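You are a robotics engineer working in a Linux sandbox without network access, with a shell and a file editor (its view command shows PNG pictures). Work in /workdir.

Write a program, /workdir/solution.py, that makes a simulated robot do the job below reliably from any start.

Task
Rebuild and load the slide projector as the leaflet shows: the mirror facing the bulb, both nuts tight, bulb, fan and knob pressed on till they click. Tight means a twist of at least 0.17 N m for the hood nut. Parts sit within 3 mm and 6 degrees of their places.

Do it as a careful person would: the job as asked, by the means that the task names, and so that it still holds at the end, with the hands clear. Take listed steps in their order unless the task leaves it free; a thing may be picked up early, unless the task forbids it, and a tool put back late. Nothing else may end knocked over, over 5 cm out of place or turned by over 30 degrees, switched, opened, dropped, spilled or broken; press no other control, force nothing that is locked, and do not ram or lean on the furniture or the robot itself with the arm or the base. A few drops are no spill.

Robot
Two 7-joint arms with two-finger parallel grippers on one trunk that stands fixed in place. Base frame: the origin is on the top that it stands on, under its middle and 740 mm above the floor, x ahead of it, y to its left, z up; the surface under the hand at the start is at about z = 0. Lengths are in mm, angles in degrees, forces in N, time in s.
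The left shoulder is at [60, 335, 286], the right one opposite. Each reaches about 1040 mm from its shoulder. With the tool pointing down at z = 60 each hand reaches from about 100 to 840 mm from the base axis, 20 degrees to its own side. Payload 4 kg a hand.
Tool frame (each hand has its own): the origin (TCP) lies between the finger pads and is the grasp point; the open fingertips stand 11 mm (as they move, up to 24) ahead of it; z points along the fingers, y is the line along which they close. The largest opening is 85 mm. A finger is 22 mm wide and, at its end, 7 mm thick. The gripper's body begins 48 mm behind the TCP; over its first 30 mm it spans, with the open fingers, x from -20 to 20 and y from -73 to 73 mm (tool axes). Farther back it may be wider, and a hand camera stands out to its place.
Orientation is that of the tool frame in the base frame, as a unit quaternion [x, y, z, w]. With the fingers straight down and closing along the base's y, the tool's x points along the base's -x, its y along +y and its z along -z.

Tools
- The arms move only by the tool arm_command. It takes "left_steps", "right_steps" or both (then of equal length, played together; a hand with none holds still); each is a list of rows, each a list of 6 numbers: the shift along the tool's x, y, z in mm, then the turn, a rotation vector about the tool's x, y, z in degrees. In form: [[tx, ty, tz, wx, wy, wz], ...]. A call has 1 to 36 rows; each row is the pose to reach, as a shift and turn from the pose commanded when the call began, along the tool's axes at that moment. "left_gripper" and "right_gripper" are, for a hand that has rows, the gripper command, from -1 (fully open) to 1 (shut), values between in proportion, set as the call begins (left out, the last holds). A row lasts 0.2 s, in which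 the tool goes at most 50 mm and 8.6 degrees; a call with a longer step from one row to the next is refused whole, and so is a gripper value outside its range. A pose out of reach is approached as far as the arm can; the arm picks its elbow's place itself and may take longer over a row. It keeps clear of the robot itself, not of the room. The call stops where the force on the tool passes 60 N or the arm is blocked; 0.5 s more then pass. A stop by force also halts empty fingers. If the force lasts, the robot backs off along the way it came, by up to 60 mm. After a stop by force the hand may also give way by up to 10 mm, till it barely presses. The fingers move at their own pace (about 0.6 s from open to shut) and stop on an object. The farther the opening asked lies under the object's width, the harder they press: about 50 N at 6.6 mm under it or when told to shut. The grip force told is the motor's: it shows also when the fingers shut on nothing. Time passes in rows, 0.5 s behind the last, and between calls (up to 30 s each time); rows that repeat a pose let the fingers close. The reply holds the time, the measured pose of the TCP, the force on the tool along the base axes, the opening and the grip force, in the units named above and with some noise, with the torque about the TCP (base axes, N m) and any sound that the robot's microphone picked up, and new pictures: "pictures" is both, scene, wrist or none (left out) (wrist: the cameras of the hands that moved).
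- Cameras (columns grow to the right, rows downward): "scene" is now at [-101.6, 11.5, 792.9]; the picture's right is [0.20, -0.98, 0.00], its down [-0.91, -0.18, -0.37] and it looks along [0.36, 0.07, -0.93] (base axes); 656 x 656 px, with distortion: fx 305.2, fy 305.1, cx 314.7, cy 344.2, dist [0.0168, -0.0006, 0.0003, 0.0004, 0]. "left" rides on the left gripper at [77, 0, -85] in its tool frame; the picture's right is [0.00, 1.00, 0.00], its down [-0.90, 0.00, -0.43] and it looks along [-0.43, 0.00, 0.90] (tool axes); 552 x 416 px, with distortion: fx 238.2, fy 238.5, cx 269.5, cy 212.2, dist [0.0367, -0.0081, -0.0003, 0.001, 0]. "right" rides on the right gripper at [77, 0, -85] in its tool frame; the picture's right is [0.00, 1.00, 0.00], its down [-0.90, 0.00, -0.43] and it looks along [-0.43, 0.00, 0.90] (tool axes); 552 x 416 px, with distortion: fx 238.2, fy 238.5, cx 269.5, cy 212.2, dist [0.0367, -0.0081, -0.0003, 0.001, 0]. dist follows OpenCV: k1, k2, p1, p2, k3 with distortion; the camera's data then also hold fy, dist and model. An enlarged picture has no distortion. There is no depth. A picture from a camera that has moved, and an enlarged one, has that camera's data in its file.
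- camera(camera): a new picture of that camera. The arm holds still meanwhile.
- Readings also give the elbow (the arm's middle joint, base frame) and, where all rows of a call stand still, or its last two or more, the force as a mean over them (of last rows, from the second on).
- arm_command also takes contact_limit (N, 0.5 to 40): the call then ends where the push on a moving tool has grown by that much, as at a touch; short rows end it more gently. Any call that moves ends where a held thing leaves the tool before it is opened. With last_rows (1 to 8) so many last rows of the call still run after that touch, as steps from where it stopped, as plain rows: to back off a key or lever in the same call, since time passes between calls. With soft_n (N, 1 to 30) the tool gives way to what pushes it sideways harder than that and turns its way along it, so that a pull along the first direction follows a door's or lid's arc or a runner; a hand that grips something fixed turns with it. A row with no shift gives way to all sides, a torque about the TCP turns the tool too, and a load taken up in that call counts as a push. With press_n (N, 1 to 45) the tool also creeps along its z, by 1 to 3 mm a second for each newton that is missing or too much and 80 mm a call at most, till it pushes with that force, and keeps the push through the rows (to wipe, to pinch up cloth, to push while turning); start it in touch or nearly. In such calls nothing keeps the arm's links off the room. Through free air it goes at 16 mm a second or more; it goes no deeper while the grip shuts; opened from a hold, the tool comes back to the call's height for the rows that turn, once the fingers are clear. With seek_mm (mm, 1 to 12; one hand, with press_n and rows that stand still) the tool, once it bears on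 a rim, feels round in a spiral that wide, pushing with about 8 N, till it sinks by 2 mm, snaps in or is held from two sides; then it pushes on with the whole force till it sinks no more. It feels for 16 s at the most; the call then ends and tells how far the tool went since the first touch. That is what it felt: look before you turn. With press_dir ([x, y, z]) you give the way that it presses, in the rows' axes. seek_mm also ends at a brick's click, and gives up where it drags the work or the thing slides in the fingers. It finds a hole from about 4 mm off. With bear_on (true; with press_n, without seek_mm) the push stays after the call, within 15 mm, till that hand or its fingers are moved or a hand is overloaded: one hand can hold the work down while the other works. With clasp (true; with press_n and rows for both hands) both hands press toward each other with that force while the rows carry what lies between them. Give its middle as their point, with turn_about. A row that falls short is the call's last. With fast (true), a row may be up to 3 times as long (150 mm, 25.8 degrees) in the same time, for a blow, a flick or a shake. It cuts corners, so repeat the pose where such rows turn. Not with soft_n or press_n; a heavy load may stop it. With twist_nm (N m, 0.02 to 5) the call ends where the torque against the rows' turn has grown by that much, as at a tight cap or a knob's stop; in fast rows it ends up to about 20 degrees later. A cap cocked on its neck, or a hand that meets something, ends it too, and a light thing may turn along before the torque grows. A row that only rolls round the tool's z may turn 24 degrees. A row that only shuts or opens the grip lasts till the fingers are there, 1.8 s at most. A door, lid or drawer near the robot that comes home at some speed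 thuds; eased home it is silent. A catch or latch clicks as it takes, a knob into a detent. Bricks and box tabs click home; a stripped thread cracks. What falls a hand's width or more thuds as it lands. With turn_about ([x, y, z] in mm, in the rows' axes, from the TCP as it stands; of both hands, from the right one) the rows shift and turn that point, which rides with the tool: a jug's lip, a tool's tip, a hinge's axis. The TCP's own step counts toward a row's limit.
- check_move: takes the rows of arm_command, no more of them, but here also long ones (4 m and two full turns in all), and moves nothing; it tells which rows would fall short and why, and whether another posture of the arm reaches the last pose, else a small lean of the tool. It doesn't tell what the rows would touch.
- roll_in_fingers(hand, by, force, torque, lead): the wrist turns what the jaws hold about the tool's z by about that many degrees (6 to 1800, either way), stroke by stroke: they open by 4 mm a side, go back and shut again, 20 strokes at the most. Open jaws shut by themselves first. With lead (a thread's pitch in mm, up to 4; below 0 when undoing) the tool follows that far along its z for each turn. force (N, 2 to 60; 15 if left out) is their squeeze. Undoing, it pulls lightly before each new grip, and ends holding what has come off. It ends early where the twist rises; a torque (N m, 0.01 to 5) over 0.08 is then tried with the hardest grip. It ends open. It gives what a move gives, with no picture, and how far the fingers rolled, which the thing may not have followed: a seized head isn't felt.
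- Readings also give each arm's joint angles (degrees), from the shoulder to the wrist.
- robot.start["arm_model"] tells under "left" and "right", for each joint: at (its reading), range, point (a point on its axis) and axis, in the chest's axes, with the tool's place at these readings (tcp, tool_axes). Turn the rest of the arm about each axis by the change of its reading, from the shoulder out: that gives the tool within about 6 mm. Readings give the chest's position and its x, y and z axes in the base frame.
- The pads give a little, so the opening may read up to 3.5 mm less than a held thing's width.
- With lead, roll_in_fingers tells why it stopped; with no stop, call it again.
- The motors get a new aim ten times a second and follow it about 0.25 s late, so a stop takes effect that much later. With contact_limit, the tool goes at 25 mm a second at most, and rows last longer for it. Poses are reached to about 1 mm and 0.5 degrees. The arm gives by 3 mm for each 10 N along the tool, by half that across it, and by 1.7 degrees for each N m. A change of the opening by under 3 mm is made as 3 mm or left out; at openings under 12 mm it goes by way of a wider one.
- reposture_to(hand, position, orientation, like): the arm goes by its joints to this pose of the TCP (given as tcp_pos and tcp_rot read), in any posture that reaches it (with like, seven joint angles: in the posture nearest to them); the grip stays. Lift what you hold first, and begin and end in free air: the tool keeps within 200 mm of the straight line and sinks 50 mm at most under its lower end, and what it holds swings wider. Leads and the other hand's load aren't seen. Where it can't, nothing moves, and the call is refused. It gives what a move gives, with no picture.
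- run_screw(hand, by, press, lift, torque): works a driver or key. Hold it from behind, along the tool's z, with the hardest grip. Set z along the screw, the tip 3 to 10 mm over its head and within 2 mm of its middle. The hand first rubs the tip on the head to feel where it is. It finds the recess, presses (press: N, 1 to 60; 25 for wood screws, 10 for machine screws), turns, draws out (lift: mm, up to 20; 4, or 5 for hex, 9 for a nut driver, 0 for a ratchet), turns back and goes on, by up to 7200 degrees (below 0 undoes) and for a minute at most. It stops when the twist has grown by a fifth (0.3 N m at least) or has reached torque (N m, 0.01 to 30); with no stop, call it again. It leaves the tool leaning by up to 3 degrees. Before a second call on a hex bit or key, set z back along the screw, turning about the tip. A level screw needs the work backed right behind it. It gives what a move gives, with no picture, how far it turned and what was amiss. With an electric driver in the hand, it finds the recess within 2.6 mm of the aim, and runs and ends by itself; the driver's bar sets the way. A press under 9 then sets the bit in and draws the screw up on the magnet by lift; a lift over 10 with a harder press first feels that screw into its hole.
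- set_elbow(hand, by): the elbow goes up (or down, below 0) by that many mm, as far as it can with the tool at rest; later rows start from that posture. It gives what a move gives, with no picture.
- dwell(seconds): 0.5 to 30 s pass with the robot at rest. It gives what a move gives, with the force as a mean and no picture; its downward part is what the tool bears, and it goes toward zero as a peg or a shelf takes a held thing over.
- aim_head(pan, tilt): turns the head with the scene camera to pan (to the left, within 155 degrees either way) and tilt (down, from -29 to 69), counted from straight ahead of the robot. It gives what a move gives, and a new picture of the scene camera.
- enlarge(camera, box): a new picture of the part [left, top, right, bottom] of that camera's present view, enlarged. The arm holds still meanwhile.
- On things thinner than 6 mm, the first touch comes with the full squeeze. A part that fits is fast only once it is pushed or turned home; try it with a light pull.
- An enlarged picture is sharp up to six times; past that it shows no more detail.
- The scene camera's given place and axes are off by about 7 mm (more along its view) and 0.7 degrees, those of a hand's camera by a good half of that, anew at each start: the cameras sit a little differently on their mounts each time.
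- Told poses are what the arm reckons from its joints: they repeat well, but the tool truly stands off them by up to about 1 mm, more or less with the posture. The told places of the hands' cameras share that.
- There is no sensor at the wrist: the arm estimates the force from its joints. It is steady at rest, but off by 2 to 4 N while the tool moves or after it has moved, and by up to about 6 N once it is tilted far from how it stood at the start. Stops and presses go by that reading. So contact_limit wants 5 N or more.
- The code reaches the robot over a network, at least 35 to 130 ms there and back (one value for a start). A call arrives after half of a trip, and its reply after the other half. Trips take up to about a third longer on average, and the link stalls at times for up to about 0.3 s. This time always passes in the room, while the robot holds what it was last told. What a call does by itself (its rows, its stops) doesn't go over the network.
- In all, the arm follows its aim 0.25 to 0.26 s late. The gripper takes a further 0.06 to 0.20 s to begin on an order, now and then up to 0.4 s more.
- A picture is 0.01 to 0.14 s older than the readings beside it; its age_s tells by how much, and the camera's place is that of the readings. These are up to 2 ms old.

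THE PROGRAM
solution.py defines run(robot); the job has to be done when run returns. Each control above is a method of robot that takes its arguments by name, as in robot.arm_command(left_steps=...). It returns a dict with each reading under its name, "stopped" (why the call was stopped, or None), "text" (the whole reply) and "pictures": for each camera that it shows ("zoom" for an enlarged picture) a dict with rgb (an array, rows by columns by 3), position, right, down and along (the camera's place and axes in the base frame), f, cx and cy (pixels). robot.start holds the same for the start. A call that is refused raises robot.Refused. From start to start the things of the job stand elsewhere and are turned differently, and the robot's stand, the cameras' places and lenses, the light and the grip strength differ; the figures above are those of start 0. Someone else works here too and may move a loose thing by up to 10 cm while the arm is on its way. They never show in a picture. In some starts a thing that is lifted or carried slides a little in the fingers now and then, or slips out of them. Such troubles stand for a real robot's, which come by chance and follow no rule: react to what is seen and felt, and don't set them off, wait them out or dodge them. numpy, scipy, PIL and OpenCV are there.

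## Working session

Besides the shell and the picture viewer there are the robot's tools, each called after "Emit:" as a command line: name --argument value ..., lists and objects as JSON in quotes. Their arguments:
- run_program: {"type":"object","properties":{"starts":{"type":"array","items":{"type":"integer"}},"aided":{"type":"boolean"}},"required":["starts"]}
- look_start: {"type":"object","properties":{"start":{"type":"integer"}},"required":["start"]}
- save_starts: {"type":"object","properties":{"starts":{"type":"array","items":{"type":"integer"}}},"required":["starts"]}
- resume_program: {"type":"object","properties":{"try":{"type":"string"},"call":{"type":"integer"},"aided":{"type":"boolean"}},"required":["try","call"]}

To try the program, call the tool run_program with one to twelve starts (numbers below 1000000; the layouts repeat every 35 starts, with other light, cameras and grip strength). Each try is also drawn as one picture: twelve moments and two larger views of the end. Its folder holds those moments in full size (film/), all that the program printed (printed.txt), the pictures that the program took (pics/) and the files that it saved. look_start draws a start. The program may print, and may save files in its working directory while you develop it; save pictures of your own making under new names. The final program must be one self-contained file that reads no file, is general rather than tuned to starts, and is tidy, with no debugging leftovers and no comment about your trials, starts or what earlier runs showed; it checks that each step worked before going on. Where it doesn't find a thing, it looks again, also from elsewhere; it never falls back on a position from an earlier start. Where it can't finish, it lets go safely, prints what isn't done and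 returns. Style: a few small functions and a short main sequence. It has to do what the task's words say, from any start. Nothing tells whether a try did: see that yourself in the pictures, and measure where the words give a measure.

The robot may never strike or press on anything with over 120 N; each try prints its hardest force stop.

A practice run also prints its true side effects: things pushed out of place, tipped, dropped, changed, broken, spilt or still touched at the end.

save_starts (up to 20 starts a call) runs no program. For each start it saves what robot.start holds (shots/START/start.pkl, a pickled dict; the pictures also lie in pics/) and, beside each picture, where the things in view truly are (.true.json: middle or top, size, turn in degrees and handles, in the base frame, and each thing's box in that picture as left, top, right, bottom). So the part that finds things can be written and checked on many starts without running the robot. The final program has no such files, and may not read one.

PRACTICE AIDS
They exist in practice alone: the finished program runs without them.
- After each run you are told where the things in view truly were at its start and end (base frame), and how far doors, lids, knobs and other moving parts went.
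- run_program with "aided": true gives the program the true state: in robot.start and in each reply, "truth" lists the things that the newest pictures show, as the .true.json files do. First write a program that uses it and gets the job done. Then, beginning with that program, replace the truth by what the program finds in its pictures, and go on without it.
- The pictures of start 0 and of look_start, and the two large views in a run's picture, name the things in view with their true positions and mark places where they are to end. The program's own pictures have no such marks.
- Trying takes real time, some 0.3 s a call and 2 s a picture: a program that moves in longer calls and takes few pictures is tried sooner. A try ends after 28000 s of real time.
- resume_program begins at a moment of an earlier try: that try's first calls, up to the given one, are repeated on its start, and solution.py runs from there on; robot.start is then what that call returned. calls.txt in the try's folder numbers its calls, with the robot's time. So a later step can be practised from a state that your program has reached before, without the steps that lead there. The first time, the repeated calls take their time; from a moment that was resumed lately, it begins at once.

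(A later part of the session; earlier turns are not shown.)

```bash
cd /workdir; ls; wc -l src/*; cat src/a_geo.py
```

```text
__pycache__
ba.py
bodyP.pkl
calib.pkl
devv.py
eng.py
fitbody.py
fitparts.py
gt.pkl
kin.py
lib0.py
mont.py
pics
runs
shots
solution.py
src
start0
t1.py
t2.py
t3.py
t4.py
t5.py
t6.py
t7.py
t8.py
tmp
views2.pkl
      0 src/__pycache__
     65 src/a_geo.py
    173 src/b_shapes.py
    251 src/c_vision.py
    170 src/d_things.py
    659 total
"""Rebuild and load the slide projector. Lengths are in mm, angles in degrees, poses 4 x 4 matrices."""
import itertools
from functools import cached_property

import cv2
import numpy as np
from numpy.linalg import inv, norm
from scipy.optimize import linear_sum_assignment
from scipy.spatial.transform import Rotation


class Trouble(Exception):
    """A step did not go as planned."""


# ---------------------------------------------------------------- poses

def shift(x=0, y=0, z=0):
    T = np.eye(4)
    T[:3, 3] = x, y, z
    return T


def twist(v):
    """The pose with shift v[:3] and rotation vector v[3:]."""
    T = shift(*v[:3])
    T[:3, :3] = cv2.Rodrigues(np.radians(np.array(v[3:], float)))[0]
    return T


def untwist(T):
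    return np.r_[T[:3, 3], Rotation.from_matrix(T[:3, :3]).as_rotvec(degrees=True)]


def turn(x=0, y=0, z=0):
    return twist([0, 0, 0, x, y, z])


def at(point, T=np.eye(4)):
    """The orientation of T, placed at point."""
    T = T.copy()
    T[:3, 3] = point
    return T


def apply(T, points):
    return np.asarray(points) @ T[:3, :3].T + T[:3, 3]


def down(yaw=0, tilt=0):
    """The tool pointing down, turned by yaw and leaning by tilt about its closing line."""
    return turn(z=yaw) @ turn(y=180 + tilt)


def joints(side, T):
    """The joint angles that reach T with the elbow up, and the wrist's distance from the shoulder."""
    upper, fore = 421, 314.4
    wrist = T[:3, 3] - 309.5 * T[:3, 2] - [60, 335 * side, 286]
    span = np.clip(norm(wrist), 120, 735)
    heading = np.degrees(np.arctan2(wrist[1], wrist[0]))
    bend = 180 - np.degrees(np.arccos((upper ** 2 + fore ** 2 - span ** 2) / (2 * upper * fore)))
    lift = np.degrees(np.arccos(wrist[2] / norm(wrist)) - np.arccos((upper ** 2 + span ** 2 - fore ** 2) / (2 * upper * span)))
    R = inv(turn(z=heading) @ turn(y=lift + bend)) @ T @ turn(z=180)
    a, b, c = np.degrees([np.arctan2(R[1, 2], R[0, 2]), np.arccos(np.clip(R[2, 2], -1, 1)), np.arctan2(R[2, 1], -R[2, 0])])
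    return np.array([-side * heading, lift, 0, bend, side * a, b, side * c]), norm(wrist)wc: src/__pycache__: Is a directory
```

```bash
cd /workdir; cat src/b_shapes.py
```

```text
# ---------------------------------------------------------------- shapes

class Shape:
    """Painted quads, with the edges between them and the normals on both sides of each edge."""

    def __init__(self, *arrays):
        self.quads, self.normals, self.paints, self.edges, self.sides, self.marked = self.arrays = arrays

    def __add__(self, other):
        return union([self, other])

    def moved(self, T):
        R = T[:3, :3].T
        return Shape(apply(T, self.quads), self.normals @ R, self.paints, apply(T, self.edges), self.sides @ R, self.marked)

    @cached_property
    def corners(self):
        """The outermost points."""
        points = self.quads.reshape(-1, 3)
        return np.unique(points[(points @ np.transpose(list(itertools.product((-1, 0, 1), repeat=3)))).argmax(0)], axis=0)

    def painted(self, paint):
        return Shape(self.quads, self.normals, np.full(len(self.paints), paint), *self.arrays[3:])

    def scatter(self, count=None, gap=None):
        """Points spread over the surface, with their normals and paints."""
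        a, b, c, d = self.quads.transpose(1, 0, 2)
        area = np.cumsum(norm(np.cross(c - a, d - b), axis=1) / 2)
        count = count or int(area[-1] / gap ** 2)
        face = np.searchsorted(area, (np.arange(count) + .5) / count * area[-1])
        u, v = (np.arange(count) * [[.7548777], [.5698403]] % 1)[..., None]
        points = (a[face] * (1 - u) + b[face] * u) * (1 - v) + (d[face] * (1 - u) + c[face] * u) * v
        return points, self.normals[face], self.paints[face]


def union(shapes):
    return Shape(*map(np.concatenate, zip(*(shape.arrays for shape in shapes))))


def skin(rings, paints):
    """The surface over a stack of rings of points, with one paint or one for each band."""
    rings = np.array(rings, float)
    ahead = np.roll(rings, -1, 1)
    quads = np.stack([rings[:-1], ahead[:-1], ahead[1:], rings[1:]], 2)
    N = np.cross(quads[:, :, 2] - quads[:, :, 0], quads[:, :, 3] - quads[:, :, 1])
    N /= norm(N, axis=2, keepdims=True)
    paints = np.broadcast_to(np.array(paints.split())[:, None], N.shape[:2])
    edges = np.r_[np.stack([rings[:-1], rings[1:]], 2), np.stack([rings, ahead], 2)]
    sides = np.r_[np.stack([np.roll(N, 1, 1), N], 2), np.stack([np.r_[N[:1], N], np.r_[N, N[-1:]]], 2)]
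    marked = (sides[:, :, 0] * sides[:, :, 1]).sum(2) < .8
    marked[len(N):] |= np.r_[paints, [[''] * N.shape[1]]] != np.r_[[[''] * N.shape[1]], paints]
    real = norm(edges[:, :, 0] - edges[:, :, 1], axis=2) > 1e-3
    return Shape(quads.reshape(-1, 4, 3), N.reshape(-1, 3), paints.ravel(), edges[real], sides[real], marked[real])


def lathe(profile, paints, n=32):
    """A body of revolution about z; the profile of (radius, height) runs up the outside."""
    a = np.linspace(0, 2 * np.pi, n, endpoint=False)
    return skin([np.c_[r * np.cos(a), r * np.sin(a), z + 0 * a] for r, z in profile], paints)


def slab(x, y, profile, paints):
    """Like lathe, for a rectangle of half sizes x and y; the profile gives (inset, height)."""
    corners = np.array([[1, 1], [-1, 1], [-1, -1], [1, -1]])
    return skin([np.c_[corners * np.maximum([x - inset, y - inset], 0) * (inset < 99), [z] * 4] for inset, z in profile], paints)


def block(x0, x1, y0, y1, z0, z1, paint):
    return slab((x1 - x0) / 2, (y1 - y0) / 2, [(99, z0), (0, z0), (0, z1), (99, z1)], paint).moved(shift((x0 + x1) / 2, (y0 + y1) / 2))


def ridge(x0, x1, y0, y1, z0, z1, bevels, paint):
    """A block without a bottom, whose top is bevelled at its (x0, x1, y0, y1) sides."""
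    foot = np.array([x0, x1, y0, y1], float)
    top = foot + np.multiply(bevels, [1, -1, 1, -1])
    levels = (foot, z0), (foot, z1 - 1.6 * max(bevels)), (top, z1), (np.repeat([x0 + x1, y0 + y1], 2) / 2, z1)
    return skin([np.c_[r[[1, 0, 0, 1]], r[[3, 3, 2, 2]], [z] * 4] for r, z in levels], paint)


def twice(shape):
    return shape + shape.moved(turn(z=180))


def tray(length, width, height, slots, gap, paint):
    """Side walls and the dividers between slots, for a rack or the magazine."""
    ends = np.r_[-length, np.repeat(slots, 2) + np.tile([-gap, gap], len(slots)), length].reshape(-1, 2)
    dividers = union(ridge(a, b, 3 - width, width - 3, 0, height, (2, 2, 0, 0), paint) for a, b in ends)
    return dividers + twice(ridge(-length, length, width - 3, width, 0, height, (0, 0, 1.8, 0), paint))


def plate(thickness, size, paint, back, front):
    """A square frame that stands across x, with a flat pane on each face."""
    t, s = thickness / 2, size / 2
    return (block(-s, s, -s, s, -t, t, paint) + back.moved(turn(x=180) @ shift(z=t + .05))
            + front.moved(shift(z=t + .05))).moved(turn(y=90))


def disc(radius, paint):
    return lathe([(radius, 0), (0, 0)], paint, 24)


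def patch(x, y, paint):
    return slab(x, y, [(0, 0), (99, 0)], paint)


ALONG_X = turn(y=90)
AXIS = 40
FAN_SHAFT, SOCKET, KNOB_SHAFT, FRAME = (-116, AXIS), (-49, AXIS), (99, -55), (-36, -56)
STUDS = (-135, 74), (15, 3)
OPTIC_SLOTS = -77, -21, 3, 27
SLIDE_SLOTS = np.arange(-45, 46, 18)

SHAFT = lathe([(8, 40), (8, 44), (3, 44), (3, 54), (2, 55), (0, 55)], 'grey grey steel steel steel', 20)
POSTS = twice(ridge(-6.43, 6.43, 23.5, 26.57, 40, 60, (0, 0, 1.2, 0), 'steel')
              + ridge(3.35, 6.43, 19.5, 23.5, 40, 60, (1.2, 0, 0, 0), 'steel')
              + ridge(-6.43, -3.35, 19.5, 23.5, 40, 60, (0, 1.2, 0, 0), 'steel'))
BASE = slab(150, 95, [(0, 0), (0, 38.5), (1.5, 40), (99, 40)], 'beige')
FITTINGS = union([
    SHAFT.moved(shift(*FAN_SHAFT)), SHAFT.moved(shift(*KNOB_SHAFT)),
    lathe([(11, 40), (11, 48), (6.25, 48), (6.25, 40), (0, 40)], 'white white any any').moved(shift(*SOCKET)),
    *(POSTS.moved(shift(x, AXIS)) for x in OPTIC_SLOTS),
    *(lathe([(2.8, 40), (2.8, 114), (2, 115), (0, 115)], 'steel', 16).moved(shift(*stud)) for stud in STUDS),
    block(49, 55, 10, 22, 40, 94, 'grey'), block(49, 55, 58, 70, 40, 94, 'grey'),
    block(49, 55, 22, 58, 79, 94, 'grey'), block(49, 55, 22, 58, 40, 51, 'grey'),
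    lathe([(20.45, 73.1), (25.2, 73.1), (25.2, 109.2), (20.45, 109.2), (20.45, 73.1)], 'grey').moved(shift(0, AXIS, 65) @ ALONG_X),
    slab(59.8, 33.2, [(0, 40), (0, 48), (2.5, 48), (4, 46.5), (4, 40)], 'grey').moved(shift(*FRAME))])

FAN = lathe([(0, 0), (22, 0), (22, 3), (8, 3), (8, 31), (7, 32), (0, 32)], 'orange') + union(
    block(8, 21.5, -.7, .7, 3, 15, 'orange').moved(turn(z=45 * i)) for i in range(8))
BULB = lathe([(0, 0), (4, 0), (6, 2), (6, 14), (9, 18), (9, 42), (7, 46), (0, 46)], 'steel steel steel cream cream cream cream')
KNOB = lathe([(0, 0), (14, 0), (14, 16.5), (12.5, 18), (10, 18), (0, 18)], 'black black black black steel')
NUT = lathe([(3.3, 0), (7, 0), (7, 4), (12.3, 4), (12.3, 14), (3.3, 14), (3.3, 0)], 'brass brass brass brass brass any')
LENS = lathe([(0, -35), (18.5, -35), (20, -33.5), (20, 9), (23.45, 9), (23.45, 34), (22.45, 35), (17.8, 35), (0, 35)],
             'steel steel steel black black black black any').moved(ALONG_X)
HOOD_HOLES = union(disc(3.8, 'black').moved(shift(*hole, 62.05)) for hole in ((-81.5, 34), (68.5, -37)))
HOOD = union([
    block(-94.75, 94.75, -47.1, 47.1, 59, 62, 'grey'), block(-94.75, -91.75, -44.1, 44.1, 0, 59, 'grey'),
    block(-94.75, 94.75, 44.1, 47.1, 0, 59, 'grey'), block(-94.75, 94.75, -47.1, -44.1, 0, 59, 'grey'),
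    slab(30, 12, [(0, 62), (0, 80), (99, 80)], 'any white'),
    *(patch(1.75, 8.4, 'black').moved(shift(6.75 * i - 23.6, 0, 80.05)) for i in range(8)),
    HOOD_HOLES])
MAGAZINE = tray(55, 28.55, 25.7, SLIDE_SLOTS, 1.9, 'pale') + union(
    patch(3.5, 25.5, 'black').moved(shift(x, 0, 25)) for x in SLIDE_SLOTS)
SLIDES = {colour: plate(3, 50, colour, patch(12, 18, 'any'), patch(12, 18, 'any'))
          for colour in ('white', 'blue', 'yellow', 'green', 'red', 'orange')}
MIRROR = plate(6, 46, 'red', disc(18, 'black'), disc(18, 'any'))
FILTER = plate(6, 46, 'green', disc(18, 'any'), disc(18, 'any'))
CONDENSER = plate(6, 46, 'black', disc(18, 'any'), disc(18, 'any'))
SLIDE_RACK_SLOTS, OPTIC_RACK_SLOTS = np.arange(-80, 81, 32), np.arange(-54, 55, 36)
SLIDE_RACK = tray(93.7, 28.5, 20, SLIDE_RACK_SLOTS, 1.9, 'wood')
OPTIC_RACK = tray(73.5, 26.5, 20, OPTIC_RACK_SLOTS, 3.4, 'wood')
STAND = lathe([(22, 0), (22, 5), (12, 5), (12, 14), (6, 14), (0, 14)], 'wood wood wood wood any')
CRADLE = block(-30.7, 30.7, -23.7, 23.7, 0, 4, 'wood') + union(block(-30.7, 5, y, y + 8, 4, 14, 'wood') for y in (-23.7, 15.7))
LEAFLET = block(0, 190, -212, 212, 0, 2, 'paper') + block(0, 3, -212, 212, 0, 302, 'paper').moved(turn(y=30))
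TRUNK = union([lathe([(50, 0), (50, 75), (0, 75)], 'any', 16), block(-60, 45, -30, 30, 75, 130, 'any'),
               lathe([(25, 130), (25, 700)], 'any', 8).moved(shift(-25)),
               *(lathe([(48, 0), (52, 330), (0, 330)], 'any', 16).moved(shift(60, y)) for y in (-335, 335))])


def fingertip(opening):
    """How far the fingers end ahead of the TCP."""
    return np.interp(opening, [0, 25, 45, 60, 75, 85], [24, 24, 22, 19, 15, 11])


def hand_boxes(opening):
    """Boxes round the fingers, gripper, camera and wrist in the tool frame, as x0, x1, y0, y1, z0, z1."""
    h, tip = opening / 2, fingertip(opening)
    finger = [(-11, 11, h, h + 7, tip - 38, tip), (-7.5, 7.5, h + 7, h + 13, tip - 40, tip - 6),
              (-18, 18, h, h + 31, tip - 55, tip - 38), (-20, 20, 0, 62 + h / 3, -90, tip - 47)]
    return np.array(finger + [(a, b, -d, -c, e, f) for a, b, c, d, e, f in finger]
                    + [(-46, 46, -46, 46, -350, -85), (-57, 98, -18, 18, -117, -80), (0, 80, -45, 45, -165, -135)])
```

```bash
cd /workdir; cat src/c_vision.py
```

```text
# ---------------------------------------------------------------- pictures

CAMERA = shift(77, 0, -85) @ turn(y=-25.55) @ turn(z=90)
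RANDOM = np.random.default_rng(0)
PAINTS = {  # mean and spread of brightness, warmth and greenness, counted from the blue mat's
    'any': (0, 99, 0, 99, 0, 99), 'mat': (-.1, .5, 0, .1, 0, .04),
    'beige': (.15, .4, .5, .06, .03, .03), 'paper': (.2, .6, .45, .08, .02, .04),
    'grey': (-.35, .35, .31, .06, -.01, .03), 'pale': (0, .3, .32, .06, 0, .03), 'black': (-1.1, .45, .35, .2, -.01, .05),
    'white': (.3, .45, .44, .12, 0, .04), 'cream': (.5, .3, .47, .08, .03, .03), 'steel': (.25, .55, .37, .12, 0, .03),
    'wood': (-.4, .45, 1, .17, .04, .05), 'brass': (0, .8, 1.3, .55, .3, .14), 'orange': (-.5, .6, 1.8, .35, .03, .1),
    'green': (-.6, .6, .45, .25, .38, .16), 'red': (-.6, .6, 1.35, .25, -.28, .12),
    'blue': (-.5, .6, -.4, .25, -.08, .08), 'yellow': (-.2, .6, 1.7, .35, .42, .14)}


def paint_numbers(paints):
    return np.array([list(PAINTS).index(paint) for paint in paints], int)


def tones(rgb):
    """Brightness, warmth and greenness of colours."""
    return np.log(rgb + 6) @ np.float32([[1 / 3, 1, -.5], [1 / 3, 0, 1], [1 / 3, -1, -.5]])


def mat_tone(pictures):
    """The tone of the mat, the bluest thing in pictures of the table."""
    seen = np.vstack([tones(picture.rgb[::8, ::8]).reshape(-1, 3) for picture in pictures])
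    return np.median(seen[seen[:, 1] < np.percentile(seen[:, 1], 35)], 0)


class Picture:
    """An enlarged picture of a hand camera, with the state of the hand that carried it."""

    def __init__(self, data, arm):
        self.arm, self.f, self.centre = arm, data['f'], np.array([data['cx'], data['cy']])
        self.rgb = cv2.GaussianBlur(data['rgb'].astype(np.float32), (0, 0), .8)
        axes = np.eye(4)
        axes[:3, :3] = Rotation.from_matrix(np.transpose([data['right'], data['down'], data['along']])).as_matrix()
        self.tool = at(arm.pose[:3, 3], axes @ inv(CAMERA))
        self.fingers = union(block(*box, 'any') for box in hand_boxes(arm.opening)[[0, 1, 2, 4, 5, 6]] + [-1, 1] * 3)
        self.expect([])

    @property
    def view(self):
        """From the base frame to the camera's."""
        return inv(self.tool @ self.arm.eye)

    @cached_property
    def fits(self):
        """How well each paint fits each pixel, from 0 to 1."""
        seen = tones(self.rgb) - self.arm.mat
        return np.array([np.exp(-np.square((seen - paint[::2]) / paint[1::2]) @ np.float32([.3] * 3))
                         for paint in np.float32(list(PAINTS.values()))], np.float16)

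    def explained(self, row, column):
        return self.fits[self.paint[row, column], row, column]

    def pixels(self, points):
        return points[..., :2] / np.maximum(points[..., 2:], 1) * self.f + self.centre

    def inside(self, pixels):
        height, width = self.rgb.shape[:2]
        return (pixels[..., 0] > 2) & (pixels[..., 1] > 2) & (pixels[..., 0] < width - 3) & (pixels[..., 1] < height - 3)

    def lookup(self, points):
        """The rows and columns of points in the camera's frame, and whether they are in free sight."""
        pixels = self.pixels(points)
        inside = self.inside(pixels)
        column, row = np.moveaxis((pixels * inside[..., None] + .5).astype(int), -1, 0)
        return row, column, inside & (points[..., 2] < self.depth[row, column] + 2)

    def expect(self, shapes):
        """Draw the depth and the paint that the fingers and these shapes in the base frame should show."""
        size = np.array(self.rgb.shape[1::-1])
        self.depth, self.paint = np.full(size[::-1], 1e4, np.float32), np.zeros(size[::-1], int)
        seen = union([self.fingers.moved(self.tool), *shapes]).moved(self.view)
        corners, distance = self.pixels(seen.quads), (seen.normals * seen.quads[:, 0]).sum(1)
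        low, high = np.clip(corners.min(1), 0, size).astype(int), np.clip(corners.max(1) + 2, 0, size).astype(int)
        for i in np.flatnonzero((distance < -.1) & (high > low).all(1) & (seen.quads[..., 2].min(1) > 5)):
            area = np.s_[low[i, 1]:high[i, 1], low[i, 0]:high[i, 0]]
            row, column = np.ogrid[area]
            slope = seen.normals[i] @ [[1, 0, -self.centre[0]], [0, 1, -self.centre[1]], [0, 0, self.f]]
            depth = distance[i] * self.f / np.minimum(slope[0] * column + slope[1] * row + slope[2], -1e-6)
            mask = cv2.fillConvexPoly(np.zeros(depth.shape, np.uint8), np.int32((corners[i] - low[i]) * 16), 1, shift=4)
            mask = (mask > 0) & (depth < self.depth[area])
            self.depth[area][mask], self.paint[area][mask] = depth[mask], list(PAINTS).index(seen.paints[i])


def hidden(points, shape):
    """Which points the shape hides from a camera at the origin."""
    depth = (shape.normals * shape.quads[:, 0]).sum(1)
    quads, normals, depth = shape.quads[depth < 0], shape.normals[depth < 0], depth[depth < 0]
    behind = (1 - depth / np.minimum(points @ normals.T, -1e-9)) * norm(points, axis=1)[:, None] > .4
    for i in range(4):
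        behind &= points @ np.cross(quads[:, i], quads[:, i - 3]).T <= 1e-7
    return behind.any(1)


def outline(picture, shape, T):
    """Points on the edges of shape that show when it is at T in the camera's frame, and the normals there."""
    seen = shape.moved(T)
    front = (seen.sides * seen.edges[:, :1]).sum(2) < 0
    shows = (front[:, 0] != front[:, 1]) | (front[:, 0] & shape.marked)
    edges = seen.edges[shows & (seen.edges[:, :, 2].min(1) > 20)]
    ends = picture.pixels(edges)
    run = ends[:, 1] - ends[:, 0]
    length = np.r_[0, np.cumsum(norm(run, axis=1))]
    marks = np.arange(2, length[-1], 5)
    edge = np.searchsorted(length, marks) - 1
    share = ((marks - length[edge]) / np.diff(length)[edge])[:, None]
    points = edges[edge, 0] * (1 - share) + edges[edge, 1] * share
    keep = np.flatnonzero(picture.lookup(points)[2])
    keep = keep[~hidden(points[keep], seen)]
    run = run[edge[keep]]
    return apply(inv(T), points[keep]), run[:, ::-1] * [1, -1] / norm(run, axis=1, keepdims=True)


def nearest_edges(picture, pixels, across, reach):
    """How far across from each pixel the picture has an edge, and how clear that edge is."""
    steps = np.arange(-reach - 1.5, reach + 1.6, .5)
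    line = pixels[:, None] + across[:, None] * steps[:, None]
    along = across[:, None, ::-1] * [1.5, -1.5]
    colours = sum(cv2.remap(picture.rgb, (line + k * along).astype(np.float32), None, cv2.INTER_LINEAR,
                            borderMode=cv2.BORDER_REPLICATE) for k in (-1, 0, 1)) / 3
    slope = norm(colours[:, 4:] - colours[:, :-4], axis=2)
    before, here, after = slope[:, :-2], slope[:, 1:-1], slope[:, 2:]
    merit = (here > before) * (here >= after) * np.sqrt(here) * np.exp(-(steps[3:-3] / reach) ** 2)
    best = np.arange(len(pixels)), merit.argmax(1)
    offset = steps[3:-3][best[1]] + .25 * (before - after)[best] / np.minimum((before - 2 * here + after)[best], -1e-6)
    return offset, np.clip((here[best] - 5) / 12, 0, 1) * (merit[best] > 0)


def align(shape, pictures, place, spread, reaches):
    """Fit the edges of shape to the pictures.

    place(x, picture) is the shape's pose in the camera's frame, for parameters x that lie within about
    spread of zero. reaches are the distances in mm to look for edges, round by round. Gives x, its
    covariance and the share of the outline that was found.
    """
    x, prior = np.zeros(len(spread)), np.diag(1. / np.square(spread))
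    for reach in reaches:
        rows = []
        for picture in pictures:
            points, across = outline(picture, shape, place(x, picture))
            if len(points):
                seen = apply(place(x, picture), points)
                pixels = picture.pixels(seen)
                span = np.clip(reach * picture.f / np.median(seen[:, 2]), 2, 30)
                slopes = [((picture.pixels(apply(place(x + step, picture), points)) - pixels) * across).sum(1) * 1e3
                          for step in np.eye(len(x)) * 1e-3]
                rows.append(np.c_[(*slopes, *nearest_edges(picture, pixels, across, span), [span] * len(points))])
        if not rows:
            return x, inv(prior), 0
        rows = np.vstack(rows)
        J, (offset, clear, span), step = rows[:, :-3], rows[:, -3:].T, 0 * x
        for k in range(8):
            weight = clear / (1 + ((offset - J @ step) / (span * (.25 + .5 ** (k + 1)))) ** 2) ** 2 / 4
            certainty = J.T @ (J * weight[:, None]) + prior
            step = np.linalg.solve(certainty, J.T @ (weight * offset) - prior @ x)
        x = x + step
    return x, inv(certainty), (clear * (abs(offset - J @ step) < span / 2)).sum() / (len(clear) + 8)


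def likeness(shape, poses, pictures, count, exact=False):
    """For each pose, how much better the shape there explains the pictures' colours than what was expected."""
    points, normals, paints = shape.scatter(count)
    points, normals, paints = (a[paints != 'any'] for a in (np.float32(points), np.float32(normals), paints))
    paints = paint_numbers(paints)
    gain, weight = np.zeros((2, len(poses)))
    for picture in pictures:
        T = np.float32(picture.view @ poses)
        near = np.flatnonzero(picture.inside(picture.pixels(T[:, :3, :3] @ points.mean(0) + T[:, :3, 3])) | (len(T) < 999))
        R = T[near, :3, :3].transpose(0, 2, 1)
        seen = points @ R + T[near, None, :3, 3]
        row, column, free = picture.lookup(seen)
        if exact:
            free &= [~hidden(S, shape.moved(U)) for S, U in zip(seen, T)]
        facing = np.maximum(-(normals @ R * seen).sum(2) / seen[..., 2], 0) * free * (picture.paint[row, column] > 0)
        gain[near] += (facing * (picture.fits[paints, row, column] - picture.explained(row, column))).sum(1)
        weight[near] += facing.sum(1)
    return gain / (weight + .05 * len(points))


def spill(shape, poses, pictures):
    """For each pose, how much of what lies just outside the shape's outline is not as expected."""
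    compass = np.array([(np.cos(a), np.sin(a)) for a in np.arange(.1, 6.3, np.pi / 6)])
    odd, total = np.zeros((2, len(poses)))
    for picture in pictures:
        T = picture.view @ poses
        seen = shape.corners @ T[:, :3, :3].transpose(0, 2, 1) + T[:, None, :3, 3]
        rim = np.take_along_axis(seen, (picture.pixels(seen) @ compass.T).argmax(1)[..., None], 1)
        row, column, free = picture.lookup(rim + np.c_[compass * 4, [0] * len(compass)])
        odd += (free * (1 - picture.explained(row, column))).sum(1)
        total += free.sum(1)
    return (odd + 1) / (total + 2)


def jitter(poses, middle, spread):
    """The poses, shifted and turned at random about the shape's middle along the base's axes."""
    steps = RANDOM.normal(size=(len(poses), 6)) * spread
    R = Rotation.from_rotvec(steps[:, 3:], degrees=True).as_matrix() @ poses[:, :3, :3]
    poses = poses.copy()
    poses[:, :3, 3] += steps[:, :3] + (poses[:, :3, :3] - R) @ middle
    poses[:, :3, :3] = R
    return poses


def distinct(poses, rating, middle, gap, count):
    """The best poses, leaving out near copies of better ones."""
    places, best, left = poses[:, :3, :3] @ middle + poses[:, :3, 3], [], np.argsort(-rating)
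    while len(left) and len(best) < count:
        best.append(left[0])
        turned = norm(poses[left, :3, :3] - poses[left[0], :3, :3], axis=(1, 2)) > 1
        left = left[turned | (norm(places[left] - places[left[0]], axis=1) > gap)]
    return poses[best]


def search(shape, seeds, pictures, spread):
    """The likeliest few poses of shape, bred from the seeds by steps of about spread."""
    middle = shape.corners.mean(0)
    for count, keep in ((16, 15000), (80, 900)):
        if len(seeds) > keep:
            parts = np.array_split(seeds, len(seeds) // 9999 + 1)
            seeds = seeds[np.argsort(-np.concatenate([likeness(shape, part, pictures, count) for part in parts]))[:keep]]

    def rate(poses):
        return likeness(shape, poses, pictures, 400) - spill(shape, poses, pictures) / 2

    poses = distinct(seeds, rate(seeds), middle, 4 * spread[0], 10)
    for scale in (1, 1, .6, .6, .3, .3, .15):
        brood = jitter(np.repeat(poses, 30, 0), middle, np.multiply(spread, scale))
        brood[::30] = poses
        rating = rate(brood).reshape(-1, 30)
        poses = brood[np.arange(0, len(brood), 30) + rating.argmax(1)]
    return distinct(poses, rating.max(1), middle, 2 * spread[0], 4)


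def vote(points, pictures, measure):
    """The mean of measure(picture, row, column) over the pictures that show each point."""
    total, count = np.zeros((2, *points.shape[:-1]))
    for picture in pictures:
        row, column, free = picture.lookup(apply(picture.view, points))
        total += free * measure(picture, row, column)
        count += free
    return total / np.maximum(count, 1)


def grid(low, high, step, z=0):
    x, y = np.meshgrid(np.arange(low[0], high[0], step), np.arange(low[1], high[1], step), indexing='ij')
    return np.stack([x, y, np.full(x.shape, z)], -1)
```

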